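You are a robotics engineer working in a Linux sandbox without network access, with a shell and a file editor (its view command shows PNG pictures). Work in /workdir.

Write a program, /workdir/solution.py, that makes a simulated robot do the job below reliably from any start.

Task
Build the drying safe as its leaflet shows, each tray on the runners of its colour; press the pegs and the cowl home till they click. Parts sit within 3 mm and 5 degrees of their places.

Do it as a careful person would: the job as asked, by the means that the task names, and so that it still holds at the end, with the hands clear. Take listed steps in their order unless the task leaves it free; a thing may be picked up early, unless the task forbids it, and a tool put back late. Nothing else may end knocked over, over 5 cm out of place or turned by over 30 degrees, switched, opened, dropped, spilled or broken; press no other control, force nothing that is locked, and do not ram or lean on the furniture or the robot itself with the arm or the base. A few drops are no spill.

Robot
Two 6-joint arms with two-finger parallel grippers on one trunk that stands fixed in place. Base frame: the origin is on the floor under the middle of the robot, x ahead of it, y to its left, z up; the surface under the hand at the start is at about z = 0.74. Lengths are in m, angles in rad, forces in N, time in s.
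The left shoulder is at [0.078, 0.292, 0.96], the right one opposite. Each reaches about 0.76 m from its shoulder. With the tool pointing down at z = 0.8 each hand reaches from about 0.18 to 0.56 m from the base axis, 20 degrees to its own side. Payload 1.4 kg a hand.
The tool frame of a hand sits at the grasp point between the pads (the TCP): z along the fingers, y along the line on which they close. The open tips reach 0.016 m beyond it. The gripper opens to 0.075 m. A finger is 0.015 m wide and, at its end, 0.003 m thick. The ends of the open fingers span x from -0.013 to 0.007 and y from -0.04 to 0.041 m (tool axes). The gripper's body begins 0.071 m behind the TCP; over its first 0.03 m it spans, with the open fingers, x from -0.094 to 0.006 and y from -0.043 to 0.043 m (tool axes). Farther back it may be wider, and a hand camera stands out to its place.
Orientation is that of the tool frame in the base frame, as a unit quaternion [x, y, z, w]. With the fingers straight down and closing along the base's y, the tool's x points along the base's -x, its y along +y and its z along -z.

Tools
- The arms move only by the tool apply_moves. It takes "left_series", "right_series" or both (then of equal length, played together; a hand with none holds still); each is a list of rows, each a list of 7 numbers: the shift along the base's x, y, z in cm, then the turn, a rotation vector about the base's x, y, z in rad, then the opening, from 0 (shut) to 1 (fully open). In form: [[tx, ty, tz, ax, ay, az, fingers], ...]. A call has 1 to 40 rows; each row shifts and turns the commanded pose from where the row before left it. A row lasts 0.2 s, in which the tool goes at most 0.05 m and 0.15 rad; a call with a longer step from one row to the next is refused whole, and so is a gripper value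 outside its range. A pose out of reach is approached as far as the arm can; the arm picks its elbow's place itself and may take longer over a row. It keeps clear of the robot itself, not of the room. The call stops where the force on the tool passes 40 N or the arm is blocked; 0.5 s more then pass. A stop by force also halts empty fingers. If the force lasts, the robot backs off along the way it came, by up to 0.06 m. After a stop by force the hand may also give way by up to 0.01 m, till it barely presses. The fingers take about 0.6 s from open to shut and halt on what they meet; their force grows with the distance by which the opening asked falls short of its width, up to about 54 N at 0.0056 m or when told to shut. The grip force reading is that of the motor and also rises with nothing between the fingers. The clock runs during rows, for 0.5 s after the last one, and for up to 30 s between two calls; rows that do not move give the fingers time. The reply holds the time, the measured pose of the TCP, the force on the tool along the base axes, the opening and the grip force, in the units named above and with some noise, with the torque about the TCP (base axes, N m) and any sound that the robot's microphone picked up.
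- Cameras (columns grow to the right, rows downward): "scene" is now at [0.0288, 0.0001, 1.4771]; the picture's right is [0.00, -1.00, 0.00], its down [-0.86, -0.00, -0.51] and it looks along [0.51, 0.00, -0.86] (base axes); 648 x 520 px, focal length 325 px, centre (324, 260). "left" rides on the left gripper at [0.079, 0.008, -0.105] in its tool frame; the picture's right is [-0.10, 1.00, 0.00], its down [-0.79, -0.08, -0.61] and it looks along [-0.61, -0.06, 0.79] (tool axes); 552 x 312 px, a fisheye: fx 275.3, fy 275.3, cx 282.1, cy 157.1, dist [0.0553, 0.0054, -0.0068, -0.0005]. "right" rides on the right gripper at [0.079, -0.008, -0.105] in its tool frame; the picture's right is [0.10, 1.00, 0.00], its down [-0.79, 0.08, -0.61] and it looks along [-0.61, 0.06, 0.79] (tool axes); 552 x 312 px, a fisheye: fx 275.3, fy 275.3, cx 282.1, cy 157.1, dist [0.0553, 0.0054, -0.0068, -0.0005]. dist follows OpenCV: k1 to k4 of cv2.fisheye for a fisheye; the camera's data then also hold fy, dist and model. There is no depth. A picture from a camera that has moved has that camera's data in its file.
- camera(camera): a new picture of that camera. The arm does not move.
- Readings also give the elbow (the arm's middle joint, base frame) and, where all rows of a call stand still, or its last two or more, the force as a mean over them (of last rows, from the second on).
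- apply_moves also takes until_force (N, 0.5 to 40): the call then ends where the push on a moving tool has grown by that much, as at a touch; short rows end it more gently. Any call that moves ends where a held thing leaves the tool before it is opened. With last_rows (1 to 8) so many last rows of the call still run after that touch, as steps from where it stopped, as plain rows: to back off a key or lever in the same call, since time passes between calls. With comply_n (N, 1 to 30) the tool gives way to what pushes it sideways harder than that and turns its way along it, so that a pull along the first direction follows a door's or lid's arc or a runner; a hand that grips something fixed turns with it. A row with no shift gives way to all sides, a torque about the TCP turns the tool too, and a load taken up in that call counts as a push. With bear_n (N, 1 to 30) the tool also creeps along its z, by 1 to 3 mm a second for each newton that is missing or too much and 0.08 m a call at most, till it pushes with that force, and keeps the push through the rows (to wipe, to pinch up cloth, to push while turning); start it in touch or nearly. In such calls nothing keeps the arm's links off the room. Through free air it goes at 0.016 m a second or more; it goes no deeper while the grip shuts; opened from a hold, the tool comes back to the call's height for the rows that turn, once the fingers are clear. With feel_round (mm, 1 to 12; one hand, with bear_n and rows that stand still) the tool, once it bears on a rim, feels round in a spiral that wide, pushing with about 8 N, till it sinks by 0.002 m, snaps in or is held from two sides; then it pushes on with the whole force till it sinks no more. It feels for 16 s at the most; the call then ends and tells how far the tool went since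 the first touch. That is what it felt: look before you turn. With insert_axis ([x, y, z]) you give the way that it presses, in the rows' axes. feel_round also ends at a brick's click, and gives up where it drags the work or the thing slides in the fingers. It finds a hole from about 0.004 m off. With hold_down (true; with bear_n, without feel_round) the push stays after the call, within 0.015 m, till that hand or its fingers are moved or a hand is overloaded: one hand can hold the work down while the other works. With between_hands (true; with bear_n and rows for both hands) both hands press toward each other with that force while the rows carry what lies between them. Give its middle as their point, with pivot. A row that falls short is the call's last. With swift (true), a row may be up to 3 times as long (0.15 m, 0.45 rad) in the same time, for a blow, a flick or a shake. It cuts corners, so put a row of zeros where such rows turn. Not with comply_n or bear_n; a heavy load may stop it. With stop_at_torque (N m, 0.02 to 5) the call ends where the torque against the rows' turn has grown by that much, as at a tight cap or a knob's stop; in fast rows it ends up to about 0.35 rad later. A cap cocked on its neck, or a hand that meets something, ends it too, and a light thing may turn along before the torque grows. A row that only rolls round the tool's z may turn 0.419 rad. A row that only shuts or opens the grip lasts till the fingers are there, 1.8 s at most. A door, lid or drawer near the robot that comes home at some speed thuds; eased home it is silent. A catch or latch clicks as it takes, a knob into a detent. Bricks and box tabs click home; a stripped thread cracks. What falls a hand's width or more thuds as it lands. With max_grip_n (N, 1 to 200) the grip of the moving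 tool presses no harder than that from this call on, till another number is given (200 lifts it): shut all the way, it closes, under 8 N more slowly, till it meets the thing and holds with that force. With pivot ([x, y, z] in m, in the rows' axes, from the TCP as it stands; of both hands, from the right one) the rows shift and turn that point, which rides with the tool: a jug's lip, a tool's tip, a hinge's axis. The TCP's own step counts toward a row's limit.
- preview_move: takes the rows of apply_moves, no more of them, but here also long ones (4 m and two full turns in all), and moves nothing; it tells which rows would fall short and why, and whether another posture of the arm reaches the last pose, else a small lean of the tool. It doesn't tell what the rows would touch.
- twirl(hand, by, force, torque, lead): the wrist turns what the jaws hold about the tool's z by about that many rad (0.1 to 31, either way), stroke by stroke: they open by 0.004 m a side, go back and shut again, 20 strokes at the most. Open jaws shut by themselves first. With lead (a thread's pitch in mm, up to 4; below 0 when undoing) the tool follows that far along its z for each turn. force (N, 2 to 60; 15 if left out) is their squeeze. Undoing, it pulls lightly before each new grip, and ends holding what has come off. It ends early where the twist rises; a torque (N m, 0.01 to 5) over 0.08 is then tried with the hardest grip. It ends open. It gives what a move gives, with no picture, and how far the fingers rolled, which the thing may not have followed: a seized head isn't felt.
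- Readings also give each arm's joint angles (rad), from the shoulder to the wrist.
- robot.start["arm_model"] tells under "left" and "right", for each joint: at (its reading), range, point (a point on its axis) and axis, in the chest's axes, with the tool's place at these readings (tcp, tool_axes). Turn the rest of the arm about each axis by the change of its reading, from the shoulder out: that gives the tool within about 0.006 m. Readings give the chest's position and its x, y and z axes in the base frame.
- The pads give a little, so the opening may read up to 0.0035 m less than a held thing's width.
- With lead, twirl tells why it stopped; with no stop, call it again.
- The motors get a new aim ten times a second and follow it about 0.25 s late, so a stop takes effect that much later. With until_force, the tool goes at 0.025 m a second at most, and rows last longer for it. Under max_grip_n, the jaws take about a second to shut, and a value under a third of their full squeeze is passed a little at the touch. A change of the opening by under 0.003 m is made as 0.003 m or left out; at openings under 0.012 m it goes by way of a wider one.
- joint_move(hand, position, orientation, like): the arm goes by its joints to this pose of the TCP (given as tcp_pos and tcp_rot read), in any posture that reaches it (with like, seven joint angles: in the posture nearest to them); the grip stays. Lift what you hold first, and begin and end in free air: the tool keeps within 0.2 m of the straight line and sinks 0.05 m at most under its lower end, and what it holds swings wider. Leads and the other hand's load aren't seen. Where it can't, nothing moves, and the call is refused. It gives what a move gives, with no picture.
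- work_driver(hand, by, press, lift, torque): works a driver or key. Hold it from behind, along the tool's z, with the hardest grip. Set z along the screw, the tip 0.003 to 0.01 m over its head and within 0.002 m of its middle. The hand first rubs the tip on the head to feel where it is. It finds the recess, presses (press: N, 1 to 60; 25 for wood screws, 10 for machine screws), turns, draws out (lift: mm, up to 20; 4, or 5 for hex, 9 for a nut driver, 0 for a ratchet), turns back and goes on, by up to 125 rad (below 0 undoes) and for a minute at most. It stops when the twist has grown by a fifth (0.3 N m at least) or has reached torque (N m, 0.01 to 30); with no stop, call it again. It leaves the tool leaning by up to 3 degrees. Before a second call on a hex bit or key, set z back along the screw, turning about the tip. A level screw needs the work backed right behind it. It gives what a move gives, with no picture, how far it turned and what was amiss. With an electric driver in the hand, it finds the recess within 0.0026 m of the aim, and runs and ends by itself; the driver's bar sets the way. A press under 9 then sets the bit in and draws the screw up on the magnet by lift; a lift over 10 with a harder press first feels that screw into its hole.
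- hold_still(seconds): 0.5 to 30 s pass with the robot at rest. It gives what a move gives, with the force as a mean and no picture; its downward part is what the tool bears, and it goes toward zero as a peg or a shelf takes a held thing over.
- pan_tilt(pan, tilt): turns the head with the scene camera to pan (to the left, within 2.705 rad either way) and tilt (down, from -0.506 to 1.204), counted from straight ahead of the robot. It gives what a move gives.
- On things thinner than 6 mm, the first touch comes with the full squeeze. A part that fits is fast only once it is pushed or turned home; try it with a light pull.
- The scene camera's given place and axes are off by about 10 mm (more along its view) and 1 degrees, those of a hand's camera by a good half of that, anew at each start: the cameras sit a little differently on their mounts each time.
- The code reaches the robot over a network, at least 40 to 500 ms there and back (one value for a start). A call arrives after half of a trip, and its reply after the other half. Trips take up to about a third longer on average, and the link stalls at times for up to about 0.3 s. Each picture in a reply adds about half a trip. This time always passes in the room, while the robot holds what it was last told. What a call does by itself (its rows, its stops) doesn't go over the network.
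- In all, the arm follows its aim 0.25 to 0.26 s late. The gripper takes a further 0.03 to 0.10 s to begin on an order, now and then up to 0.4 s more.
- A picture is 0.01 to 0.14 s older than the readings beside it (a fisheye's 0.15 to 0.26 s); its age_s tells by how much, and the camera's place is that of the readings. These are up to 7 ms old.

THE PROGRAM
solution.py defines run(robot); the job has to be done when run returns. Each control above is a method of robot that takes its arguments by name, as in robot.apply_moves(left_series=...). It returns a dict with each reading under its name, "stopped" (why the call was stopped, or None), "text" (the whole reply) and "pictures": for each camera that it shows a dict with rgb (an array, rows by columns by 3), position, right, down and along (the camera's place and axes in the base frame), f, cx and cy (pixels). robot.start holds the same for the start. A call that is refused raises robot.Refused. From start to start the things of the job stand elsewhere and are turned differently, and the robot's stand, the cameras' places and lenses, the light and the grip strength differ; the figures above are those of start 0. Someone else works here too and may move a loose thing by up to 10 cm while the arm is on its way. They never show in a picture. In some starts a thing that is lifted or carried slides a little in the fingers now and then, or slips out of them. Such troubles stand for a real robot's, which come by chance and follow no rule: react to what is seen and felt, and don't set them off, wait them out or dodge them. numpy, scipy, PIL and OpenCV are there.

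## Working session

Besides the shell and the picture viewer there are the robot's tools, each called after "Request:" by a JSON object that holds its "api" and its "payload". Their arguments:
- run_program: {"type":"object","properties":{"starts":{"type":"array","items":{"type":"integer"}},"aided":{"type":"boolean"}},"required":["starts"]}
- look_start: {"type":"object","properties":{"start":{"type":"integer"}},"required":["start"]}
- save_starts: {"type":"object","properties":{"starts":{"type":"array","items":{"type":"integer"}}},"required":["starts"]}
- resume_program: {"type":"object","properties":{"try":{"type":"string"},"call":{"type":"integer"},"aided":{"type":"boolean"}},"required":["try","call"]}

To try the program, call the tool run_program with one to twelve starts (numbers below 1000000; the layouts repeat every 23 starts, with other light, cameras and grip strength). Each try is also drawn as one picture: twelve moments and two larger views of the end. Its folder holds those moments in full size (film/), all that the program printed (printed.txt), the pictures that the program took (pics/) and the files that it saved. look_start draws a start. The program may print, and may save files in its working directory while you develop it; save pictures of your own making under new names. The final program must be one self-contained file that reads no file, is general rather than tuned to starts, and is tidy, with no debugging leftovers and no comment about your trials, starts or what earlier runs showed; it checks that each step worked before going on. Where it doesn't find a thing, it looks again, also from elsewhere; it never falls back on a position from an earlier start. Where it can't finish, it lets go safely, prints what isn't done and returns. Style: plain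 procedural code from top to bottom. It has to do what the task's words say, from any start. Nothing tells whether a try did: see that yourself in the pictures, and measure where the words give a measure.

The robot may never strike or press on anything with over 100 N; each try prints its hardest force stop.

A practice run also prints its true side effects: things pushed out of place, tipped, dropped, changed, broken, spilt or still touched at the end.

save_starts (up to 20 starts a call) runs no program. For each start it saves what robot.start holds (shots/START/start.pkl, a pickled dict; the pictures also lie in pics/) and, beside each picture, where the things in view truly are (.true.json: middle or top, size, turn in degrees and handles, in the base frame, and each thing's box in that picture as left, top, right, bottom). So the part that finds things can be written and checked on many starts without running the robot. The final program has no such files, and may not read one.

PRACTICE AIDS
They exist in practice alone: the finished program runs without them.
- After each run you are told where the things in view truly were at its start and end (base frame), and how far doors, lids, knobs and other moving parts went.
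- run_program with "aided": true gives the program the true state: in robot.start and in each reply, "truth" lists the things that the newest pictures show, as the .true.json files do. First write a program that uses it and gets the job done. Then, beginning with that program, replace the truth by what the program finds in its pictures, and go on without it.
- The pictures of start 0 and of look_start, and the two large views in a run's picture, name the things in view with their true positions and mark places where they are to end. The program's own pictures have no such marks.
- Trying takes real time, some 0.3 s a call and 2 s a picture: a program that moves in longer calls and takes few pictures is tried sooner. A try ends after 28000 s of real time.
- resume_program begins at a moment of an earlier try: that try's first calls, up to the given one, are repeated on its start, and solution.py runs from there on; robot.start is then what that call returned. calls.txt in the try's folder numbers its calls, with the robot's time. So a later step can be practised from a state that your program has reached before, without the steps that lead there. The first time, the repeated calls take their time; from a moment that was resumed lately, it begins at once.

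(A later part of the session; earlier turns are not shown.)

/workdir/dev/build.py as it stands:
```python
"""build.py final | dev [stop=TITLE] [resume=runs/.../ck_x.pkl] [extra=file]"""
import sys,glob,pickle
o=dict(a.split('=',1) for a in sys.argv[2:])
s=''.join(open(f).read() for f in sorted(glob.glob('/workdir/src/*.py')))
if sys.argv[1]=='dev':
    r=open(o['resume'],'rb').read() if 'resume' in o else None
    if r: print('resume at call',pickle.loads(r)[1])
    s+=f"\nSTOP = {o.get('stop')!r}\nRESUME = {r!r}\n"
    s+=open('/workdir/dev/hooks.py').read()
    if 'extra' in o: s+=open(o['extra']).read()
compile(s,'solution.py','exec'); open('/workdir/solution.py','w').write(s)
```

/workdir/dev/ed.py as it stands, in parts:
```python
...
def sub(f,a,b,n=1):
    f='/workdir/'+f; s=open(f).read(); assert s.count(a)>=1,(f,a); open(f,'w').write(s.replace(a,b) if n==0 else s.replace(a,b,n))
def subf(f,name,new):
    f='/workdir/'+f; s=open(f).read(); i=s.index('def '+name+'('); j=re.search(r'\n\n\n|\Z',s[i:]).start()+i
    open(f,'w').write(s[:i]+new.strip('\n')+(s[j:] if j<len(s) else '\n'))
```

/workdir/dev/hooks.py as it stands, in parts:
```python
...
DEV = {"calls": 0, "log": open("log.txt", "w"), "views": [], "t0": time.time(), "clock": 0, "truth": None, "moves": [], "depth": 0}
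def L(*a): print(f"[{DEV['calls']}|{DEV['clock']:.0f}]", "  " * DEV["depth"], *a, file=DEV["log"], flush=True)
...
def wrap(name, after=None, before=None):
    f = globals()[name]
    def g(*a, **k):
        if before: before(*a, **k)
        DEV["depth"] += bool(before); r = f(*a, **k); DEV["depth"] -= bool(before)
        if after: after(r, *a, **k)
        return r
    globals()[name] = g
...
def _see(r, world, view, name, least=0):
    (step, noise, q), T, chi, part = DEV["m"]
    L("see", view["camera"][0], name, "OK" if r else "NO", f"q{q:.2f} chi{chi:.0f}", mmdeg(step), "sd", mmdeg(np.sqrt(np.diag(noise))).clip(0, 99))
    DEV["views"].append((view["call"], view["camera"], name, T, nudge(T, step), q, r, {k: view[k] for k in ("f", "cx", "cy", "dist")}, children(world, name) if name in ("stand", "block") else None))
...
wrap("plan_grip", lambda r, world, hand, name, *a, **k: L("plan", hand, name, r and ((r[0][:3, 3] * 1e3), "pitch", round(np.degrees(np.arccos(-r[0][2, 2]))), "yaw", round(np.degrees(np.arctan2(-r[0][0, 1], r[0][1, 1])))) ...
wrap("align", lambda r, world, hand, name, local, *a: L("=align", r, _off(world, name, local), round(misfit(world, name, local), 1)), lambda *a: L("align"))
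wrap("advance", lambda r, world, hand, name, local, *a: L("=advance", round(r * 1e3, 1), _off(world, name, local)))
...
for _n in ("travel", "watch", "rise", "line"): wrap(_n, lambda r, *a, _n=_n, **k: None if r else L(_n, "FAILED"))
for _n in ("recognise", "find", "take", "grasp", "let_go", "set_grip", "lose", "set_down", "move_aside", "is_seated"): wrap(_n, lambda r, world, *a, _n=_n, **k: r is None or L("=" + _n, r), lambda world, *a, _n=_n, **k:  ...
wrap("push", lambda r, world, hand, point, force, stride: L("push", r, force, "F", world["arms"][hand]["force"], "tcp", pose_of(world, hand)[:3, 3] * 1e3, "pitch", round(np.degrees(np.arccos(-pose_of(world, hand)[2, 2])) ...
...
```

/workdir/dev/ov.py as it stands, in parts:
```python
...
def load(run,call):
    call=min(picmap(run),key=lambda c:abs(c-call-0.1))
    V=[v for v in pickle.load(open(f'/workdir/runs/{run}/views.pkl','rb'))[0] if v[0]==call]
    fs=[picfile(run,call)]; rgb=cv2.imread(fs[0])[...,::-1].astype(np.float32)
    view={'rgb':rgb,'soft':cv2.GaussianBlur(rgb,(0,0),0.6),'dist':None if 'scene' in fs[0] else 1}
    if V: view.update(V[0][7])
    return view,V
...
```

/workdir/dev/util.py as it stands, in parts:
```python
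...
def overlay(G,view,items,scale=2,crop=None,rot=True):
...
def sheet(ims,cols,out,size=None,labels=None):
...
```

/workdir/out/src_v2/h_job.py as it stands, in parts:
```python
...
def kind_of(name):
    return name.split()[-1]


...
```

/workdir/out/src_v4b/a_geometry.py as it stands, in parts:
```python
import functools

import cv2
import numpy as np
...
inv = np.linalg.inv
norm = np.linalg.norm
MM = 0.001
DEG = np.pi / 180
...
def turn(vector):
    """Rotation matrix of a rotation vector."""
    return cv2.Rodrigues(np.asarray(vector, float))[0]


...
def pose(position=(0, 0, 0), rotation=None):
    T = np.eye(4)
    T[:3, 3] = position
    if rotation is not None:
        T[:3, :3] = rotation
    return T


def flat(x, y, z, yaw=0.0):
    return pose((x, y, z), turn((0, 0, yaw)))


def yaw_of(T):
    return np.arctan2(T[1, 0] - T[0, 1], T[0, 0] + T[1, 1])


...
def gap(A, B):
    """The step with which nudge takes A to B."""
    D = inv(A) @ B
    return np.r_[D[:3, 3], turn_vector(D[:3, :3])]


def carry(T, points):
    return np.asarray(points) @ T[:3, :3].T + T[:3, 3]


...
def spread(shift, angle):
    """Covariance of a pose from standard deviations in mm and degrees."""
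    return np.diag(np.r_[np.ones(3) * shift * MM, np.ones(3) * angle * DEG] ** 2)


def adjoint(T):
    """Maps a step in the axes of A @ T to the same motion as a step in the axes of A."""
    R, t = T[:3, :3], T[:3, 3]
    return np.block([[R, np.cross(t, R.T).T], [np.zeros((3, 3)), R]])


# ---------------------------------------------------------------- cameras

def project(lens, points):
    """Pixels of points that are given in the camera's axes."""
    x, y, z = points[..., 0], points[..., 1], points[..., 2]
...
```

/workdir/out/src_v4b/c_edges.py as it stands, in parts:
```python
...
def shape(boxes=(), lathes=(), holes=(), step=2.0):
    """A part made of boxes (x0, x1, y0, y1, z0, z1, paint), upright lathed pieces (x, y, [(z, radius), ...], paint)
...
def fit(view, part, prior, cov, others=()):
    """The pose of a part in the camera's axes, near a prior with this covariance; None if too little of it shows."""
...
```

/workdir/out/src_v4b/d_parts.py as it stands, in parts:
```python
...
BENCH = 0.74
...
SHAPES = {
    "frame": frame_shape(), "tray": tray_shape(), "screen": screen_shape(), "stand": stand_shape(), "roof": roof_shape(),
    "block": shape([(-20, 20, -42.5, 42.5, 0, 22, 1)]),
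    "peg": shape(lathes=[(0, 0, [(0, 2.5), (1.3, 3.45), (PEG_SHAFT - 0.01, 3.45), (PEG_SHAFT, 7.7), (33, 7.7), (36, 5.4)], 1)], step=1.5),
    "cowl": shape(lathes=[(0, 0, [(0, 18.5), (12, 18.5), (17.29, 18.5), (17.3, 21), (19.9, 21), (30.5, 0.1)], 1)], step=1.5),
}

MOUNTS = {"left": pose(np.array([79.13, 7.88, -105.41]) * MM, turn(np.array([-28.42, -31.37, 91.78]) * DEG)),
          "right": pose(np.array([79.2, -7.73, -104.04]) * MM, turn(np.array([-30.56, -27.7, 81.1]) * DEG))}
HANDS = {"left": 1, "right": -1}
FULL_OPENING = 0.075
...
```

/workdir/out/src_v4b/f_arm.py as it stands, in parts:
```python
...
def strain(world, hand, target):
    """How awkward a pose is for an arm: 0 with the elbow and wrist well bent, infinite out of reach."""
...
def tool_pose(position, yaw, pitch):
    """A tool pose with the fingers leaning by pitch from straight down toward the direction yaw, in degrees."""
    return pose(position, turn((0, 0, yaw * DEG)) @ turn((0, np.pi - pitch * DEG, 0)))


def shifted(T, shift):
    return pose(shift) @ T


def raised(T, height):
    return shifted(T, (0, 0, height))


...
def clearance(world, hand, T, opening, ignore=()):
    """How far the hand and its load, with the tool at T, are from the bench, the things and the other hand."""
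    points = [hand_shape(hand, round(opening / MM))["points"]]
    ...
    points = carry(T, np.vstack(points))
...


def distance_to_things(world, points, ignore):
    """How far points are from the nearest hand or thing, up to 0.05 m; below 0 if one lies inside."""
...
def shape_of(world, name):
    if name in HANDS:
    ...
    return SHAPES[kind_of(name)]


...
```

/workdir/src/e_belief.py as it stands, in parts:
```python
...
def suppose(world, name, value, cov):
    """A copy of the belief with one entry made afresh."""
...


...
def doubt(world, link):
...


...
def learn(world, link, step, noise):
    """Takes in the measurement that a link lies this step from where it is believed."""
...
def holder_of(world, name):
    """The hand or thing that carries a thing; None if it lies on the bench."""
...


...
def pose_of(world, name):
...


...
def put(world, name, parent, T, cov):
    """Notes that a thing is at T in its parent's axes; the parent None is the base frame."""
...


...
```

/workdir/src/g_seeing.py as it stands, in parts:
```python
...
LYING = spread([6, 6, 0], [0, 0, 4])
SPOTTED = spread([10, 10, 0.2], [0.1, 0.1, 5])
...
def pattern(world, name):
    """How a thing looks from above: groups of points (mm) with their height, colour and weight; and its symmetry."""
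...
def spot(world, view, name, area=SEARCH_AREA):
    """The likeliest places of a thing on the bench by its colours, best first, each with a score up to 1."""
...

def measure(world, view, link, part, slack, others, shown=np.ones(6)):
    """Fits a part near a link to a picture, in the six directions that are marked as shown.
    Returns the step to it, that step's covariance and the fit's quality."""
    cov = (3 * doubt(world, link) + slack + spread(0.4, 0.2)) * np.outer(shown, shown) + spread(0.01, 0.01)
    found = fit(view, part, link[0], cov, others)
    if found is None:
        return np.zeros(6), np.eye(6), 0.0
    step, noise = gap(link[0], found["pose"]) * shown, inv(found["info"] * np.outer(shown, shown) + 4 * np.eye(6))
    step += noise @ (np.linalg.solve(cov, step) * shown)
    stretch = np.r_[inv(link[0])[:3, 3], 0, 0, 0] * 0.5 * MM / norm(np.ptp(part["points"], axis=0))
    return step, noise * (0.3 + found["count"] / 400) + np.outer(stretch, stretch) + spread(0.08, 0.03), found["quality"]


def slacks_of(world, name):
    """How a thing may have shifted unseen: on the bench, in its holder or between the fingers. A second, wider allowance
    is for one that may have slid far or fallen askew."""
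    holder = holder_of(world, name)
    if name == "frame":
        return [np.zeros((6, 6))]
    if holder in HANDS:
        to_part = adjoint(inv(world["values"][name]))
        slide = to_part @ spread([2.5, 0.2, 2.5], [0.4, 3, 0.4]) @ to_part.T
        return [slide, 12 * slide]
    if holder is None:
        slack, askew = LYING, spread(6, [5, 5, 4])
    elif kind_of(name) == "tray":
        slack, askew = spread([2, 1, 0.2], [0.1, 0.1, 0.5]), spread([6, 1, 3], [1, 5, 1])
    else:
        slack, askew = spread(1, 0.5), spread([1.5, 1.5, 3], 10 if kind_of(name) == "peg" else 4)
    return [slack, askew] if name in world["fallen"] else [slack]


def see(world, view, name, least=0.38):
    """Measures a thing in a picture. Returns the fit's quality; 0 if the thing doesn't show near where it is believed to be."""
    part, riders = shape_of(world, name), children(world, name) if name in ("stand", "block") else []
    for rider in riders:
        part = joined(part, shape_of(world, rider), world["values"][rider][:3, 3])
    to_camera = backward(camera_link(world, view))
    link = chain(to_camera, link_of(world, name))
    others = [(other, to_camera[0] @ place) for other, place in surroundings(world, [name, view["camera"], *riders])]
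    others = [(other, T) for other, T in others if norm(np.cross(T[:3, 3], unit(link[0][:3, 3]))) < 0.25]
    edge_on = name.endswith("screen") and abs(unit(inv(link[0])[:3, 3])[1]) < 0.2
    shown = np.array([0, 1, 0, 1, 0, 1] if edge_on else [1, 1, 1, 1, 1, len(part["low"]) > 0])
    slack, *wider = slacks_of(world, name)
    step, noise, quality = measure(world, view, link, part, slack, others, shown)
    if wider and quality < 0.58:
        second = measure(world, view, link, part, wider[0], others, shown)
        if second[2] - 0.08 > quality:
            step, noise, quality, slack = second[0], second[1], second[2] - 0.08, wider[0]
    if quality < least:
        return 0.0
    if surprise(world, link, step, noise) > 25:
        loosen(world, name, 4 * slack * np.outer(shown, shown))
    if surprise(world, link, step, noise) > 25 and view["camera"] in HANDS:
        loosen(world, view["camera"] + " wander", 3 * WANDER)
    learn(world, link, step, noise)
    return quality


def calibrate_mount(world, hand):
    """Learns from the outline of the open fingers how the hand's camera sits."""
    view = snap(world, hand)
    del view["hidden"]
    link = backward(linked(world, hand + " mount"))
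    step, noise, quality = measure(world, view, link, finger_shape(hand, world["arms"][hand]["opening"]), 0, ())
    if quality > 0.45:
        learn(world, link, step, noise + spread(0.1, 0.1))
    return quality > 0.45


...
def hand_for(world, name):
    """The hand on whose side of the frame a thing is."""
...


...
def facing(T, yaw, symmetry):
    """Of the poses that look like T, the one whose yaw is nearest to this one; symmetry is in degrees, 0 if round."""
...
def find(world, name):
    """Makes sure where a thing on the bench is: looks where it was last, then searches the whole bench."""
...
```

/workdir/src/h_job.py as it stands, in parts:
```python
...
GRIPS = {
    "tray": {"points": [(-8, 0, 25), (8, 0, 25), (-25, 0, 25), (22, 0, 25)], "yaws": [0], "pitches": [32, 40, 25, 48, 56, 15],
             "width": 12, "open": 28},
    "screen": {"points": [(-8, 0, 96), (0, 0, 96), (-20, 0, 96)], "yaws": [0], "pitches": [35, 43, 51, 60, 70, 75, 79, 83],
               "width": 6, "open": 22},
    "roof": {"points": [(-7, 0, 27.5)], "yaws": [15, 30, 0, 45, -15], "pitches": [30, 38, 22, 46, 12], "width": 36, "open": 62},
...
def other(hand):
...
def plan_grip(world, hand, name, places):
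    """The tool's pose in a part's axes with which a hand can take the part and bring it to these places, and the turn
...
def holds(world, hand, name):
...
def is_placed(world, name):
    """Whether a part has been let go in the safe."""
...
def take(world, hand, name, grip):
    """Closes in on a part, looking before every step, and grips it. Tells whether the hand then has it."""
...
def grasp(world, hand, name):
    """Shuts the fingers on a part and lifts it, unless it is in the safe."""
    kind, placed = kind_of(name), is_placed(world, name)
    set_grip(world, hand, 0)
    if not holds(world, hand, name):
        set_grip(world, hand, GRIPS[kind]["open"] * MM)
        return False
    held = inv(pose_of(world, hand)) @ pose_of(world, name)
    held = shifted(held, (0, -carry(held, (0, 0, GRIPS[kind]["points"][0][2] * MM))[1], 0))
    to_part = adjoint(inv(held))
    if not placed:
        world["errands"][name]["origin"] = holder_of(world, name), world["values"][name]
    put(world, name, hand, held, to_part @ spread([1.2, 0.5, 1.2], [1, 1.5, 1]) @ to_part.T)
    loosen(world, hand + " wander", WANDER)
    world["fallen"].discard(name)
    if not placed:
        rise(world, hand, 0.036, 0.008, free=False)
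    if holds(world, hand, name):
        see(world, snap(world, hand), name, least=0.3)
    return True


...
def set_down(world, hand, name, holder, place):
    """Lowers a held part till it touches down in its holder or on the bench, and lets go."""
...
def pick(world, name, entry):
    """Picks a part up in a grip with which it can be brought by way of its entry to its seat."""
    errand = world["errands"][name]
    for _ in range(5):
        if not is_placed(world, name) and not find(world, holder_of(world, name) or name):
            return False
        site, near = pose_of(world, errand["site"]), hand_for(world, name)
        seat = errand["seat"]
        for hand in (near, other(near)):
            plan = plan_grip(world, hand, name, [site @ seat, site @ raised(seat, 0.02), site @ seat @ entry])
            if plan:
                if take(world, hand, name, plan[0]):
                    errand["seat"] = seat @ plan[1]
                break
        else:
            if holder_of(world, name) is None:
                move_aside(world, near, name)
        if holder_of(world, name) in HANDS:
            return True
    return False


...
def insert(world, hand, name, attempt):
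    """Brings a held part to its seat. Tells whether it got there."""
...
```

```bash
cd /workdir; grep -A200 "STEP cowl" runs/031_start56/log.txt | cut -c1-170 | grep -v "set_grip" | head -90
```

```text
[417|685]  #### STEP cowl real 708s cpu 94s
[417|685]  find cowl
[418|691]    move l  [617. 204. 828.] by [ 171.   328.3 -100.6] err [ 0.4  1.7 -0.2  0.2 -0.2 -0. ] F [ 0.3 -1.8  0.6] op23.2
[419|691]    recognise cowl
[419|691]      spot left cowl [(0.9, 639.0, 214.0, 0), (0.5, 690.0, 70.0, 0), (0.46, 681.0, 274.0, 0)]
[419|691]      see l cowl OK q0.59 chi6 [-21.6   8.    0.9   0.4   0.3   0. ] sd [ 1.5  0.3  1.1  0.4  0.4 29.8]
[419|691]      see l cowl NO q0.59 chi2 [5.4 2.  0.9 0.4 0.3 0. ] sd [ 1.3  0.3  1.1  0.4  0.4 29.8]
[419|691]      see l cowl NO q0.26 chi17 [ 31.9 -25.1  -0.4   0.9   1.3   0. ] sd [ 3.3  2.6  1.9  1.2  1.  31.6]
[419|691]      see l cowl NO q0.13 chi3 [-15.9  -4.   -0.4   0.    0.2   0. ] sd [ 3.1  0.6  2.2  1.1  1.  30.1]
[419|691]    =recognise True
[419|691]  =find True
[419|691]  plan left cowl (array([-6.,  0., 25.]), 'pitch', 42, 'yaw', 0)
[419|691]  take left cowl
[421|696]    move l  [640. 213. 820.] by [23.5  7.6 -5.6] err [-1.3  0.7  1.   0.4  0.2  0. ] F [ 2.2 -0.6  0. ] op63.2
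[422|696]    see l cowl OK q0.65 chi2 [-1.5  0.7  1.5  0.   0.2  0. ] sd [ 1.2  0.2  0.8  0.3  0.3 31.6]
[423|698]    move l  [639. 213. 797.] by [  1.1  -0.1 -23.3] err [ 1.2 -0.3  2.2  0.2 -0.2  0. ] F [0.2 0.1 0.1] op63.2
[424|699]    move l  [639. 213. 797.] by [-1.2  0.2 -2.3] err [-0.2  0.4  0.1  0.1 -0.1  0. ] F [ 0.8 -0.5  0.6] op63.2
[425|699]    see l cowl OK q0.58 chi1 [-0.9 -0.  -0.   0.  -0.   0. ] sd [ 1.1  0.2  0.6  0.2  0.3 31.2]
[426|701]    move l  [639. 213. 775.] by [ -0.3  -0.4 -22.4] err [-0.2 -0.8  0.2 -0.1  0.1 -0.2] F [ 0.1 -0.9  0.7] op63.2
[427|701]    see l cowl OK q0.49 chi3 [-0.2 -0.6 -0.1  0.2 -0.2  0. ] sd [ 1.2  0.2  0.4  0.2  0.3 30.9]
[428|703]    move l  [639. 213. 775.] by [ 0.   0.1 -0.5] err [ 0.5 -1.   1.  -0.2 -0.2  0. ] F [ 0.4 -0.4  0. ] op63.2
[429|704]    move l  [639. 213. 775.] by [-0.5  1.  -1. ] err [ 0.1  1.1  0.1  0.1 -0.  -0. ] F [0.1 0.4 1.2] op63.2
[429|704]    grasp left cowl
[431|708]      move l  [639. 214. 811.] by [ 0.  -0.1 36.1] err [-1.8 -0.9 -3.6  0.1  0.5 -0.1] F [-0.4  0.9  0.1] op39.6
[432|708]      see l cowl OK q0.64 chi1 [-1.6  0.3  0.3  0.6  0.8  0. ] sd [ 1.1  0.2  0.4  0.2  0.3 26.7]
[432|708]    =grasp True
[432|708]  =take True
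[432|708]  lower_in
[433|712]    TEXT ['heard: thud', 'stopped in row 9 (left hand): the held thing left the tool; the commanded pose is now the measured one']
[433|712]    move l STOPPED [520. -57. 941.] by [-117.4 -270.5  134.1] err [116.5 261.3   7.1   2.4   0.6  13.4] F [-0.2  0.9 -0.1] op0.0
[433|712]    travel FAILED
[433|712]  =lower_in False
[433|712]  lose left cowl
[435|715]    move l  [636. 204. 985.] by [-0.1 -0.1 36. ] err [ 1.6 -0.6 -1.2 -0.2 -0.3  0. ] F [-0.7 -0.3  0.2] op64.2
[435|715]  find cowl
[436|718]    move l  [591. 203. 828.] by [ -46.2   -0.1 -155.8] err [-0.2 -0.3  0.2 -0.5 -0.1  0.1] F [0.8 0.4 0.4] op64.2
[437|718]    recognise cowl
[437|718]      spot left cowl [(0.7, 606.0, 252.0, 0), (0.47, 687.0, 114.0, 0), (0.46, 576.0, 249.0, 0)]
[437|718]      see l cowl NO q0.10 chi5 [12.9  2.2  2.7 -0.7  1.1  0. ] sd [ 3.9  0.7  2.3  1.3  1.2 31.8]
[437|718]      see l cowl NO q0.44 chi819 [ -3.   -0.2   1.   -7.7 -12.8   0. ] sd [ 1.1  0.4  1.2  0.6  0.5 29.2]
[437|718]      see l cowl NO q0.14 chi35 [-12.3  -4.7   5.6  -4.4   7.8   0. ] sd [ 5.7  3.5  2.8  2.5  1.8 26.5]
[437|718]      see l cowl NO q0.31 chi587 [13.   7.6  1.6 14.7 -5.9  0. ] sd [ 1.   0.3  1.2  0.6  0.8 26.2]
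[437|718]    =recognise False
[438|722]    move l  [596. 226. 827.] by [ 4.7 22.7 -0.6] err [-0.6 -0.3 -0.3 -0.2 -0.1 -0. ] F [-2.1 -0.7 -0.6] op64.2
[439|722]    recognise cowl
[439|722]      spot left cowl [(0.69, 603.0, 246.0, 0), (0.47, 645.0, 111.0, 0), (0.46, 681.0, 285.0, 0)]
[439|722]      see l cowl NO q0.12 chi15 [19.6  1.6  6.9 -3.9 -6.6  0. ] sd [ 7.   3.4  8.1  1.8  3.6 30.1]
[439|722]      see l cowl NO q0.52 chi403 [  2.1   0.3  -2.9  -4.2 -11.1   0. ] sd [ 0.9  0.4  1.1  0.6  0.5 26.8]
[439|722]      see l cowl NO q0.16 chi77 [ 31.6 -10.5  -0.9   5.2 -14.5   0. ] sd [ 3.6  3.9  2.6  3.1  1.8 26.4]
[439|722]      see l cowl NO q0.14 chi93 [-9.6  4.4 -0.1  3.2 -7.8  0. ] sd [ 2.5  0.3  2.   1.   0.9 29.7]
[439|722]    =recognise False
[440|727]    move l  [593. 190. 827.] by [ -2.  -35.7   0.3] err [-0.2  1.  -1.1  0.   0.2 -0.3] F [ 1.3  0.  -0.7] op64.2
[441|727]    recognise cowl
[441|727]      spot left cowl [(0.68, 606.0, 258.0, 0), (0.5, 579.0, 243.0, 0), (0.49, 693.0, 63.0, 0)]
[441|727]      see l cowl NO q0.10 chi17 [19.1  2.5 -2.  -1.5  3.5  0. ] sd [ 4.8  2.1  2.8  2.   1.5 31.7]
[441|727]      see l cowl NO q0.37 chi777 [ -2.6  -2.5   2.3 -10.8 -12.3   0. ] sd [ 1.1  0.9  1.2  0.7  0.5 29.7]
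[441|727]      see l cowl NO q0.39 chi1141 [ 19.2  13.8  -3.1  12.2 -17.9   0. ] sd [ 0.8  0.6  1.3  0.8  0.6 27.8]
[441|727]      see l cowl NO q0.15 chi39 [-18.6 -14.1  -3.3  -2.9  -4.9   0. ] sd [ 4.9  2.4  3.   1.5  1.2 30.4]
[441|727]    =recognise False
[442|732]    move l  [ 310.  372. 1004.] by [-283.5  181.6  177.8] err [ 0.1  1.4  2.1  0.  -0.2  0. ] F [0.6 0.5 1.2] op64.2
[443|732]    spot scene cowl [(0.75, 594.0, 256.0, 0), (0.47, 525.0, 454.0, 0), (0.46, 717.0, 268.0, 0)]
[444|736]    move l  [543. 250. 827.] by [ 233.6 -123.9 -178.9] err [-1.1 -2.4 -2.1 -0.2  0.3 -0. ] F [-2.   0.2  0.2] op64.2
[445|736]    recognise cowl
[445|736]      spot left cowl [(0.71, 588.0, 256.0, 0), (0.58, 618.0, 244.0, 0), (0.47, 636.0, 172.0, 0)]
[445|736]      see l cowl OK q0.46 chi221 [ 7.  -5.4  1.8  0.3 -7.8  0. ] sd [ 1.5  0.2  1.2  0.5  0.5 29.9]
[445|736]      see l cowl NO q0.46 chi211 [13.1 -4.6  1.6 -0.  -7.6  0. ] sd [ 1.5  0.2  1.2  0.5  0.5 29.9]
[445|736]      see l cowl NO q0.32 chi38 [-26.6   1.8   7.4   1.8   0.4   0. ] sd [ 1.8  0.2  1.2  0.5  0.5 30.1]
[445|736]      see l cowl NO q0.10 chi39 [ 25.3  11.3   5.3  -8.9 -13.2   0. ] sd [ 7.2  1.6  6.5  2.4  3.4 27. ]
[445|736]    =recognise True
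[445|736]  =find True
[445|736]  plan left cowl (array([-6.,  0., 25.]), 'pitch', 42, 'yaw', 0)
[445|736]  take left cowl
[446|740]    move l  [592. 248. 820.] by [49.7  0.8 -5.4] err [-0.1 -1.   0.5 -0.1  0.2 -0.2] F [-2.   0.5  0.1] op64.2
[447|740]    see l cowl NO q0.41 chi331 [ 9.1 -1.1 -8.7 -8.8  2.   0. ] sd [ 1.2  0.2  0.8  0.5  0.3 31.7]
[448|742]    move l  [592. 247. 856.] by [ 0.  -0.1 36.1] err [-0.4  0.1 -0.2  0.   0.1 -0. ] F [ 0.1  0.6 -0.4] op64.2
[448|742]  =take False
[448|742]  find cowl
[449|744]    move l  [548. 244. 827.] by [-43.1  -3.3 -28.7] err [ 1.6 -0.3  0.3 -0.1 -0.4  0.1] F [0.2 0.4 0.4] op64.2
[450|744]    recognise cowl
[450|744]      spot left cowl [(0.74, 587.0, 256.0, 0), (0.58, 617.0, 244.0, 0), (0.47, 557.0, 253.0, 0)]
[450|744]      see l cowl NO q0.41 chi210 [12.6  1.6 -5.1 -4.2 -6.8  0. ] sd [ 1.7  0.2  1.3  0.6  0.6 29.9]
[450|744]      see l cowl NO q0.41 chi353 [10.5 -7.8  2.8 -9.6 -4.3  0. ] sd [ 1.5  0.2  1.2  0.6  0.4 29.9]
[450|744]      see l cowl NO q0.35 chi166 [ 15.3   5.  -11.5  -3.9   6.    0. ] sd [ 1.9  0.2  1.2  0.7  0.7 31.7]
[450|744]      see l cowl NO q0.24 chi57 [25.1 -0.7 -2.4 -5.5 -1.9  0. ] sd [ 1.7  0.3  1.4  0.7  0.7 29.8]
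[450|744]    =recognise False
[451|748]    move l  [551. 267. 827.] by [ 1.4 23.1 -0.6] err [-0.9  1.  -0.9  0.3  0.1  0. ] F [-0.9 -0.2  0.1] op64.2
[452|748]    recognise cowl
[452|748]      spot left cowl [(0.69, 587.0, 259.0, 0), (0.63, 611.0, 241.0, 0), (0.47, 608.0, 157.0, 0)]
[452|748]      see l cowl OK q0.50 chi197 [10.4 -5.9 -4.6 -4.  -7.5  0. ] sd [ 1.4  0.7  1.2  0.6  0.6 29.7]
[452|748]      see l cowl NO q0.50 chi186 [ 23.  -13.7  -4.5  -4.   -7.2   0. ] sd [ 1.4  0.7  1.2  0.6  0.6 29.9]
```

```bash
cd /workdir && grep -A400 "STEP cowl" runs/031_start56/log.txt | cut -c1-170 | grep -v "set_grip" | tail -22 | cut -c1-130; cd dev && python ov.py 4 320 031_start56:419:cowl:raw 031_start56:437:cowl:raw 031_start56:439:cowl:raw 031_start56:445:cowl:raw 031_start56:447:cowl:raw 031_start56:452:cowl:raw 031_start56:422:cowl:raw 031_start56:427:cowl:raw; grep -h "left the tool" -B3 ../runs/0{24,25,26,31}_start*/log.txt | grep "left the tool" | wc -l
```

```text
[462|769]    =recognise True
[462|769]  =find True
[462|769]  plan left cowl None
[462|769]  plan right cowl None
[462|769]  move_aside left cowl
[462|769]    plan left cowl None
[462|769]  find cowl
[463|774]    move l  [561. 244. 824.] by [-2.7 -1.9  2. ] err [ 0.2 -0.5 -0.8  0.1  0.2  0.2] F [ 0.9 -0.3 -1. ] op64.2
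[464|774]    recognise cowl
[464|774]      spot left cowl [(0.72, 587.0, 254.0, 0), (0.58, 617.0, 245.0, 0), (0.47, 653.0, 170.0, 0)]
[464|774]      see l cowl OK q0.52 chi37 [ 1.1 -1.7 -1.1  1.2 -0.5  0. ] sd [ 1.2  0.4  1.5  0.6  0.6 29.1]
[464|774]      see l cowl NO q0.38 chi83 [ 5.5 -3.8  7.2 -3.  -2.3  0. ] sd [ 1.3  0.2  1.1  0.5  0.4 29.8]
[464|774]      see l cowl NO q0.39 chi109 [ -5.6   2.9 -12.2   2.1   2.5   0. ] sd [ 1.6  0.2  1.2  0.6  0.5 30.1]
[464|774]      see l cowl NO q0.24 chi292 [  7.7 -11.8  20.6   0.2 -28.4   0. ] sd [ 4.4  2.6  5.9  2.4  2.3 25.1]
[464|774]    =recognise True
[464|774]  =find True
[464|774]  plan left cowl None
[464|774]  plan right cowl None
[464|774]  move_aside left cowl
[464|774]    plan left cowl None
[465|782]  move l  [ 310.  372. 1004.] by [-250.6  127.7  180.6] err [ 1.3  1.8  2.8  0.  -0.4 -0.2] F [1.1 0.4 0.4] op64.2
[465|782]  END 11 real 809s cpu 120s
9
```

View /workdir/out/a.png

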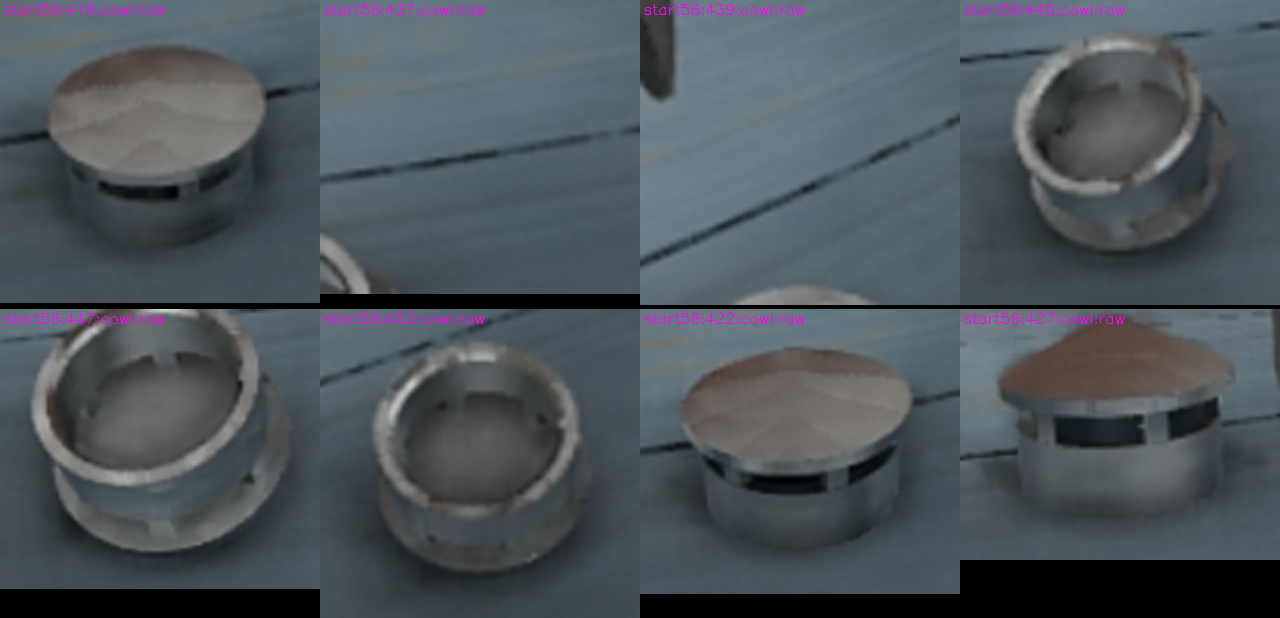

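```bash
cd /workdir && for f in runs/0{18,19,22,23,24,25,26,31}_start*/log.txt; do awk -v f=${f:5:11} '/#### STEP/{s=$4" "$5} /left the tool/{t=$0; getline; print f, s, (t ~ /thud/ ? "thud" : "-"), substr(t,index(t,"row"),7), substr($0,index($0,"move"),110)}' $f; done; grep -c . /dev/null; ls runs | wc -l
```

```text
024_start11 root tray thud row 25  move l STOPPED [361. -55. 821.] by [-153.9 -204.    22.2] err [ 0.2  0.9  3.2 -0.  -0.2  0.1] F [-0.4  1.4  1.
024_start17 roof real - row 7 ( move r STOPPED [520. -45. 916.] by [171.5 155.  109.8] err [-171.8 -156.4  -17.9   -1.3    0.5    7.6] F [ 0.4
024_start9/ root tray - row 4 ( move l STOPPED [359. -63. 824.] by [-206.5 -168.5   19.5] err [206.9 170.   41.7   1.8  -3.1 -11.4] F [ 1.8 -1
025_start27 root tray thud row 8 ( move l STOPPED [366. -48. 818.] by [-127.3 -184.4   25.3] err [126.9 183.5  90.3   0.6  -1.4   4.1] F [-0.4  0
025_start36 flower tray thud row 9 ( move l STOPPED [376. -40. 871.] by [  23.1 -165.8   79.4] err [-17.6 151.5  19.4   0.4  -2.3  11.8] F [-1.7  1
026_start43 root tray - row 6 ( move l STOPPED [361. -59. 825.] by [-170.2 -209.7   23.5] err [171.2 210.1  71.6   1.5  -3.2  -5.5] F [ 0.3 -0
026_start47 flower tray thud row 24  move l STOPPED [358. -67. 891.] by [ -11.  -220.6   81.5] err [ 0.3  0.7 -0.8  0.1  0.3  0. ] F [-0.2 -0.4  0.
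031_start56 flower tray - row 7 ( move l STOPPED [330.   8. 808.] by [ 0.3  0.  36.1] err [ 1.9 -0.6 -0.6 -0.4 -0.3  0. ] F [ 1.  -1.1 -1.8] op0
031_start56 cowl real thud row 9 ( move l STOPPED [520. -57. 941.] by [-117.4 -270.5  134.1] err [116.5 261.3   7.1   2.4   0.6  13.4] F [-0.2  0
0
102
```

```bash
cd /workdir && cp -r src out/src_v5a && python - <<'E'
import sys; sys.path.insert(0,'dev')
from ed import sub, subf
sub('src/a_geometry.py','''    return np.block([[R, np.cross(t, R.T).T], [np.zeros((3, 3)), R]])
''','''    return np.block([[R, np.cross(t, R.T).T], [np.zeros((3, 3)), R]])


def recast(cov, T):
    """A covariance in the axes of A as one in the axes of A @ T."""
    return adjoint(inv(T)) @ cov @ adjoint(inv(T)).T
''')
sub('src/d_parts.py','''    "cowl": shape(lathes=[(0, 0, [(0, 18.5), (12, 18.5), (17.29, 18.5), (17.3, 21), (19.9, 21), (30.5, 0.1)], 1)], step=1.5),
}
''','''    "cowl": shape(lathes=[(0, 0, [(0, 18.5), (12, 18.5), (17.29, 18.5), (17.3, 21), (19.9, 21), (30.5, 0.1)], 1)],
                  holes=[(0, 0, -0.3, 15.3)], step=1.5),
}
# The height of the cowl's brim, and the tilts (degrees) at which the cowl rests on its side or on its cone.
COWL_BRIM, COWL_TILTS = 18.6, (82, 153)
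''')
subf('src/g_seeing.py','slacks_of','''def slacks_of(world, name):
    """How a thing may have shifted unseen: on the bench, in its holder or between the fingers. A second, wider allowance
    is for one that may have slid far or fallen askew."""
    holder, kind, T = holder_of(world, name), kind_of(name), world["values"][name]
    if name == "frame":
        return [np.zeros((6, 6))]
    if holder in HANDS:
        slide = recast(spread([2.5, 0.2, 2.5], [0.4, 3, 0.4]), T)
        return [slide, 12 * slide]
    if holder is None:
        slack, askew = recast(LYING, pose(rotation=T[:3, :3])), spread(6, [5, 5, 4])
    elif kind == "tray":
        slack, askew = spread([2, 1, 0.2], [0.1, 0.1, 0.5]), spread([6, 1, 3], [1, 5, 1])
    else:
        slack, askew = spread(1, 0.5), spread([1.5, 1.5, 3], 10 if kind == "peg" else 4)
    return [slack, askew] if name in world["fallen"] and (holder or kind != "cowl") else [slack]
''')
subf('src/g_seeing.py','recognise','''def grounded(world, name, T):
    """T shifted so that a part in that pose touches the bench, with its middle where T's origin was."""
    points = carry(T, shape_of(world, name)["points"])
    return shifted(T, np.r_[T[:2, 3] - points[:, :2].mean(0), BENCH - points[:, 2].min()])


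def likely_poses(world, view, name):
    """Other poses that a thing on the bench may have: wherever its colours show near its last place; for a tray, which is
    nearly square, both ways round; for a fallen cowl also toppled."""
    before = world["values"][name]
    x, y = before[:2, 3]
    poses = [T for _, T in spot(world, view, name, (x - 0.15, x + 0.15, y - 0.15, y + 0.15))]
    if kind_of(name) == "tray":
        poses += [T @ flat(0, 0, 0, 90 * DEG) for T in [before, *poses]]
    elif name == "cowl" and name in world["fallen"]:
        poses += [grounded(world, name, T @ flat(0, 0, 0, yaw * DEG) @ pose(rotation=turn((0, tilt * DEG, 0))))
                  for T in poses[:2] for tilt in COWL_TILTS for yaw in range(0, 360, 30)]
    return [facing(T, yaw_of(before), pattern(world, name)[1]) for T in poses]


def recognise(world, view, name):
    """Measures a thing on the bench at its last pose, or at another that fits the picture clearly better.
    Tells whether the thing showed."""
    guesses = [suppose(world, name, T, recast(SPOTTED, pose(rotation=T[:3, :3]))) for T in likely_poses(world, view, name)]
    best = see(world, view, name)
    least = max(best + 0.06, 0.45)
    for guess in guesses:
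        quality = see(guess, view, name, least)
        if quality:
            world.update(guess)
            best = least = quality
    return best > 0
''')
sub('src/h_job.py','''    to_part = adjoint(inv(held))
''','')
sub('src/h_job.py','to_part @ spread([1.2, 0.5, 1.2], [1, 1.5, 1]) @ to_part.T','recast(spread([1.2, 0.5, 1.2], [1, 1.5, 1]), held)')
subf('src/h_job.py','move_aside','''def free_places(world, hand, name, margin):
    """Places on the bench within a hand's easy reach where a part is this far from all else, the easiest first."""
    points = shape_of(world, name)["points"][::3]
    places = [flat(x, HANDS[hand] * y, BENCH) for x in np.arange(0.37, 0.54, 0.02) for y in np.arange(0.05, 0.38, 0.02)]
    places.sort(key=lambda place: norm(place[:2, 3] - (0.44, 0.18 * HANDS[hand])))
    return [place for place in places if distance_to_things(world, carry(place, points), [name, *HANDS]) > margin]


def move_aside(world, hand, name):
    """Moves a part from a place where no grip suits its fitting to a free one within easy reach."""
    for place in free_places(world, hand, name, 0.015)[:1]:
        plan = plan_grip(world, hand, name, [place])
        if plan and take(world, hand, name, plan[0]) and holds(world, hand, name):
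            set_down(world, hand, name, None, place @ plan[1])


def suits(world, hand, name, tool):
    """Whether the open hand can be at this pose, with nothing but a part in its way."""
    opening = GRIPS[kind_of(name)]["open"] * MM
    return tool[2, 2] < -0.5 and abs(tool[2, 1]) < 0.5 and strain(world, hand, tool) < 0.4 and \\
        strain(world, hand, raised(tool, 0.05)) < np.inf and clearance(world, hand, tool, opening, [name]) > 2 * MM


def plan_turn(world, hand, name):
    """A grip on the brim of the toppled cowl, and a pose on the bench as near to upright as that grip can give it."""
    places = free_places(world, hand, name, 0.045)[:40:5]
    for lean in sorted(range(-180, 180, 8), key=lambda lean: abs(lean - 15)):
        for spin in range(0, 360, 10):
            grip = flat(0, 0, COWL_BRIM * MM, spin * DEG) @ tool_pose((0, 0, 0), 0, lean) @ pose((-2 * MM, 0, -11 * MM))
            if suits(world, hand, name, pose_of(world, name) @ grip):
                for place, yaw in itertools.product(places, (0, -40, 40, -80, 80)):
                    rotation = (tool_pose((0, 0, 0), yaw, np.clip(lean, -25, 56)) @ inv(grip))[:3, :3]
                    turned = grounded(world, name, place @ pose(rotation=rotation))
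                    if suits(world, hand, name, turned @ grip):
                        return grip, turned
                break
    return None


def turn_up(world, name):
    """Picks the toppled cowl up as it lies and lets it go nearer to upright."""
    near = hand_for(world, name)
    for hand in (near, other(near)):
        plan = plan_turn(world, hand, name)
        if plan:
            if take(world, hand, name, plan[0]) and holds(world, hand, name):
                set_down(world, hand, name, None, plan[1])
                world["fallen"].add(name)
            return
''')
sub('src/a_geometry.py','import functools\n','import functools\nimport itertools\n')
sub('src/h_job.py','''    for _ in range(5):
        if not is_placed(world, name) and not find(world, holder_of(world, name) or name):
            return False
        site, near''','''    for _ in range(8):
        if not is_placed(world, name) and not find(world, holder_of(world, name) or name):
            return False
        if name == "cowl" and pose_of(world, name)[2, 2] < 0.7:
            turn_up(world, name)
            if holder_of(world, name) in HANDS:
                return True
            continue
        site, near''')
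sub('dev/hooks.py','''"set_down", "move_aside",''','''"set_down", "move_aside", "turn_up",''')
sub('dev/hooks.py','''wrap("align",''','''wrap("plan_turn", lambda r, world, hand, name: L("plan_turn", hand, "axis", pose_of(world, name)[:3, 2].round(2).tolist(), "at", pose_of(world, name)[:3, 3] * 1e3, r and ("tool z", (pose_of(world, name) @ r[0])[:3, 2].round(2).tolist(), "to", r[1][:3, 3] * 1e3, "tilt", round(np.degrees(np.arccos(r[1][2, 2]))))))
wrap("align",''')
E
python dev/build.py dev resume=runs/031_start56/ck_end.pkl
```

```text
resume at call 465
```

Request:
{"api": "resume_program", "payload": {"try": "runs/031_start56", "call": 465}}

```text
start 56: the program ran to its end; ended at 866 s after 17 calls; force stops 0; side effects: none; picture: runs/032_start56/film.png
truly, at the start (base frame, m): mesh screen middle [0.542, -0.244, 0.799], turned 3.0 degrees; mesh screen middle [0.543, -0.28, 0.799], turned 3.0 degrees; mesh screen middle [0.545, -0.316, 0.799], turned 3.0 degrees; mesh screen middle [0.547, -0.352, 0.799], turned 3.0 degrees; root drying tray middle [0.519, 0.132, 0.751], turned -113.0 degrees; leaf drying tray middle [0.356, 0.305, 0.751], turned -77.0 degrees; flower drying tray middle [0.344, 0.022, 0.751], turned -97.0 degrees; safe roof middle [0.358, -0.239, 0.757], turned -89.0 degrees; roof peg middle [0.502, 0.307, 0.76], turned -116.0 degrees; roof peg middle [0.481, 0.264, 0.76], turned -116.0 degrees; vent cowl middle [0.644, 0.213, 0.755], turned -114.0 degrees; hopper lid middle [0.412, 0.515, 0.749], turned -90.0 degrees; mill crank middle [0.347, 0.613, 0.753], turned -82.0 degrees; ring burr middle [0.462, 0.595, 0.748], turned -90.0 degrees; spacer ring middle [0.512, 0.505, 0.744], turned -90.0 degrees;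 peg block middle [0.491, 0.285, 0.751], turned -116.0 degrees
truly, at the end (base frame, m): mesh screen middle [0.527, 0.016, 0.803], turned 0.0 degrees; mesh screen middle [0.593, -0.051, 0.803], turned 90.0 degrees; mesh screen middle [0.526, -0.116, 0.803], turned 0.0 degrees; mesh screen middle [0.462, -0.05, 0.803], turned 90.0 degrees; root drying tray middle [0.528, -0.05, 0.775], turned -90.0 degrees; leaf drying tray middle [0.528, -0.051, 0.805], turned -90.0 degrees; flower drying tray middle [0.528, -0.05, 0.835], turned -90.0 degrees; safe roof middle [0.528, -0.05, 0.871], turned -90.0 degrees; roof peg middle [0.46, -0.118, 0.86], turned -144.0 degrees; roof peg middle [0.595, 0.017, 0.86], turned -126.0 degrees; vent cowl middle [0.592, 0.249, 0.754], turned -135.0 degrees; hopper lid middle [0.412, 0.515, 0.749], turned -90.0 degrees; peg block middle [0.491, 0.284, 0.751], turned -116.0 degrees; screen stand middle [0.544, -0.298, 0.758], turned -87.0 degrees; spacer ring middle [0.512, 0.505, 0.744], turned -90.0 degrees; mill crank middle [0.347, 0.613, 0.753], turned -82.0 degrees
Not done: ['cowl']
```

```bash
cd /workdir && cat > dev/lq.sh <<'E'
#!/bin/bash
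# lq.sh RUN [from-regex] [n]: log without rejected guesses and grip lines
grep -A2000 "${2:-STEP}" /workdir/runs/$1/log.txt | grep -v "set_grip\|see . cowl NO q0\.[0-3]" | cut -c1-${W:-160} | head -${3:-60}
E
chmod +x dev/lq.sh; dev/lq.sh 032_start56 STEP 34
```

```text
[465|0]  #### STEP cowl real 441s cpu 1s
[465|0]  find cowl
[466|786]    move l  [561. 242. 824.] by [ 249.4 -131.1 -182.3] err [-0.9 -0.1 -2.6  0.2  0.2 -0.2] F [-2.   0.2  0.1] op64.2
[467|786]    recognise cowl
[467|786]      spot left cowl [(0.72, 587.0, 258.0, 0), (0.58, 614.0, 243.0, 0), (0.47, 647.0, 168.0, 0)]
[467|786]      see l cowl OK q0.53 chi1 [-0.   1.  -0.2  0.7  0.2  0. ] sd [ 1.1  0.4  1.5  0.6  0.6 29.2]
[467|786]      see l cowl NO q0.41 chi3 [12.3 -6.  -0.5 -0.5  0.2  0. ] sd [ 1.4  0.2  1.1  0.5  0.5 30. ]
[467|786]      see l cowl NO q0.49 chi7 [-0.7 -8.3 -5.9 -7.   0.3  0. ] sd [ 0.7  0.3  1.4  0.7  0.6 27. ]
[467|786]      see l cowl NO q0.41 chi28 [  6.2  -8.6   1.7 -16.3  -8.7   0. ] sd [ 0.4  1.   1.4  0.6  0.7 28.1]
[467|786]      see l cowl NO q0.51 chi39 [-5.4 -4.6  3.  14.   2.2  0. ] sd [ 0.7  0.2  1.3  0.5  0.6 33.6]
[467|786]      see l cowl NO q0.43 chi22 [-4.9  6.9  3.7 -3.7  8.   0. ] sd [ 0.7  0.8  1.1  0.6  0.7 33.8]
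[467|786]      see l cowl NO q0.53 chi1 [-8.4  0.8  3.6  1.3 -0.4  0. ] sd [ 0.3  0.7  1.2  0.5  0.5 33.7]
[467|786]      see l cowl NO q0.40 chi31 [-11.5  10.6  16.1 -16.   -8.1   0. ] sd [ 0.3  1.2  1.4  0.6  0.7 28.4]
[467|786]      see l cowl NO q0.41 chi11 [ -2.4 -20.2  -5.8  -0.7   2.9   0. ] sd [ 0.7  1.   1.2  0.6  0.6 33.7]
[467|786]    =recognise True
[467|786]  =find True
[467|786]  plan left cowl None
[467|786]  plan right cowl None
[467|786]  move_aside left cowl
[467|786]    plan left cowl None
[467|786]  find cowl
[468|795]    move l  [561. 243. 824.] by [0.9 0.7 2.3] err [-0.5 -0.1 -1.  -0.1  0.2 -0.3] F [0.4 0.3 0.2] op64.2
[469|795]    recognise cowl
[469|795]      spot left cowl [(0.74, 587.0, 258.0, 0), (0.58, 617.0, 255.0, 0), (0.47, 653.0, 165.0, 0)]
[469|795]      see l cowl OK q0.57 chi27 [0.1 1.6 0.4 0.3 0.1 0. ] sd [ 1.1  0.4  1.5  0.6  0.6 29.1]
[469|795]      see l cowl NO q0.40 chi3 [13.2 -5.1 -0.5 -0.6  0.3  0. ] sd [ 1.4  0.2  1.1  0.5  0.5 30. ]
[469|795]      see l cowl NO q0.48 chi6 [-0.4 -7.6 -6.2 -6.6  0.3  0. ] sd [ 0.7  0.3  1.4  0.7  0.6 27. ]
[469|795]      see l cowl NO q0.51 chi38 [-5.7 -4.   2.5 13.8  2.1  0. ] sd [ 0.7  0.2  1.3  0.5  0.6 33.6]
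[469|795]      see l cowl NO q0.44 chi18 [-4.3  6.9  2.8 -2.8  6.5  0. ] sd [ 0.7  0.8  1.1  0.6  0.6 33.7]
[469|795]      see l cowl NO q0.53 chi2 [-8.   1.3  3.1  1.3 -0.6  0. ] sd [ 0.3  0.7  1.2  0.5  0.5 33.7]
[469|795]    =recognise True
[469|795]  =find True
[469|795]  plan left cowl None
[469|795]  plan right cowl None
```

```bash
cd /workdir/dev && cat > t24.py <<'E'
from ov import *
run,call=sys.argv[1],int(sys.argv[2])
view,V=load(run,call); V=sorted([v for v in V if v[2]=='cowl'],key=lambda v:-v[5])[:int(sys.argv[3])]
ims=[]
for v in V:
    f=fit(view,SHAPES['cowl'],v[3],spread([0.01]*3,0.01)) 
    ims.append(overlay(G,view,[(SHAPES['cowl'],v[4])],7,crop=1))
sheet(ims,4,'/workdir/out/a.png',(320,320),[f'{v[5]:.2f}' for v in V])
E
python t24.py 032_start56 467 4
```

```text
(no output)
```

View /workdir/out/a.png

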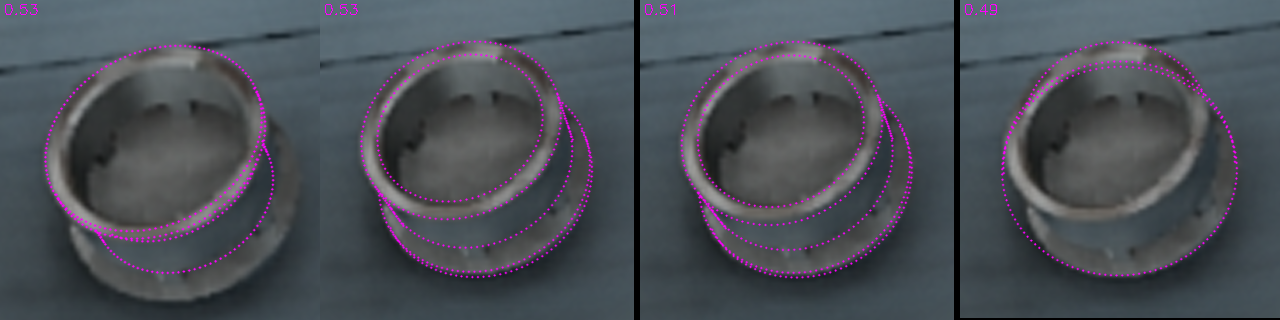

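```bash
cd /workdir && python - <<'E'
import sys; sys.path.insert(0,'dev')
from ed import sub, subf
subf('src/g_seeing.py','measure','''def measure(world, view, link, part, slack, others, shown=np.ones(6)):
    """Fits a part near a link to a picture, in the six directions that are marked as shown.
    Returns the step to it, that step's covariance, the fit's quality and the number of edge points in view."""
    cov = (3 * doubt(world, link) + slack + spread(0.4, 0.2)) * np.outer(shown, shown) + spread(0.01, 0.01)
    found = fit(view, part, link[0], cov, others)
    if found is None:
        return np.zeros(6), np.eye(6), 0.0, 0
    step, noise = gap(link[0], found["pose"]) * shown, inv(found["info"] * np.outer(shown, shown) + 4 * np.eye(6))
    step += noise @ (np.linalg.solve(cov, step) * shown)
    stretch = np.r_[inv(link[0])[:3, 3], 0, 0, 0] * 0.5 * MM / norm(np.ptp(part["points"], axis=0))
    noise = noise * (0.3 + found["count"] / 400) + np.outer(stretch, stretch) + spread(0.08, 0.03)
    return step, noise, found["quality"], found["count"]
''')
sub('src/g_seeing.py','''"""Measures a thing in a picture. Returns the fit's quality; 0 if the thing doesn't show near where it is believed to be."""''','''"""Measures a thing in a picture. Returns the weight of the evidence; 0 if it doesn't show near where it is believed to be."""''')
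sub('src/g_seeing.py','''    step, noise, quality = measure(world, view, link, part, slack, others, shown)
''','''    step, noise, quality, count = measure(world, view, link, part, slack, others, shown)
''')
sub('src/g_seeing.py','''    learn(world, link, step, noise)
    return quality

''','''    learn(world, link, step, noise)
    return (quality - 0.25) * np.sqrt(count)

''')
sub('src/g_seeing.py','step, noise, quality = measure(world, view, link, finger_shape','step, noise, quality, _ = measure(world, view, link, finger_shape')
sub('src/g_seeing.py','''    best = see(world, view, name)
    least = max(best + 0.06, 0.45)
    for guess in guesses:
        quality = see(guess, view, name, least)
        if quality:
            world.update(guess)
            best = least = quality
    return best > 0
''','''    best = 1.15 * see(world, view, name)
    for guess in guesses:
        evidence = see(guess, view, name, least=0.45)
        if evidence > best:
            world.update(guess)
            best = evidence
    return best > 0
''')
sub('dev/hooks.py','(step, noise, q), T, chi, part = DEV["m"]','(step, noise, q, _), T, chi, part = DEV["m"]')
sub('dev/hooks.py','f"q{q:.2f} chi{chi:.0f}"','f"q{q:.2f} e{r:.1f} chi{chi:.0f}"')
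E
cat > dev/x3.py <<'E'

_fill = fill
def fill(world, place):
    if place == "cowl": put(world, "cowl", None, flat(0.636, 0.204, BENCH), SPOTTED)
    return _fill(world, place)
E
python dev/build.py dev resume=runs/031_start56/ck_end.pkl extra=dev/x3.py
```

```text
resume at call 465
```

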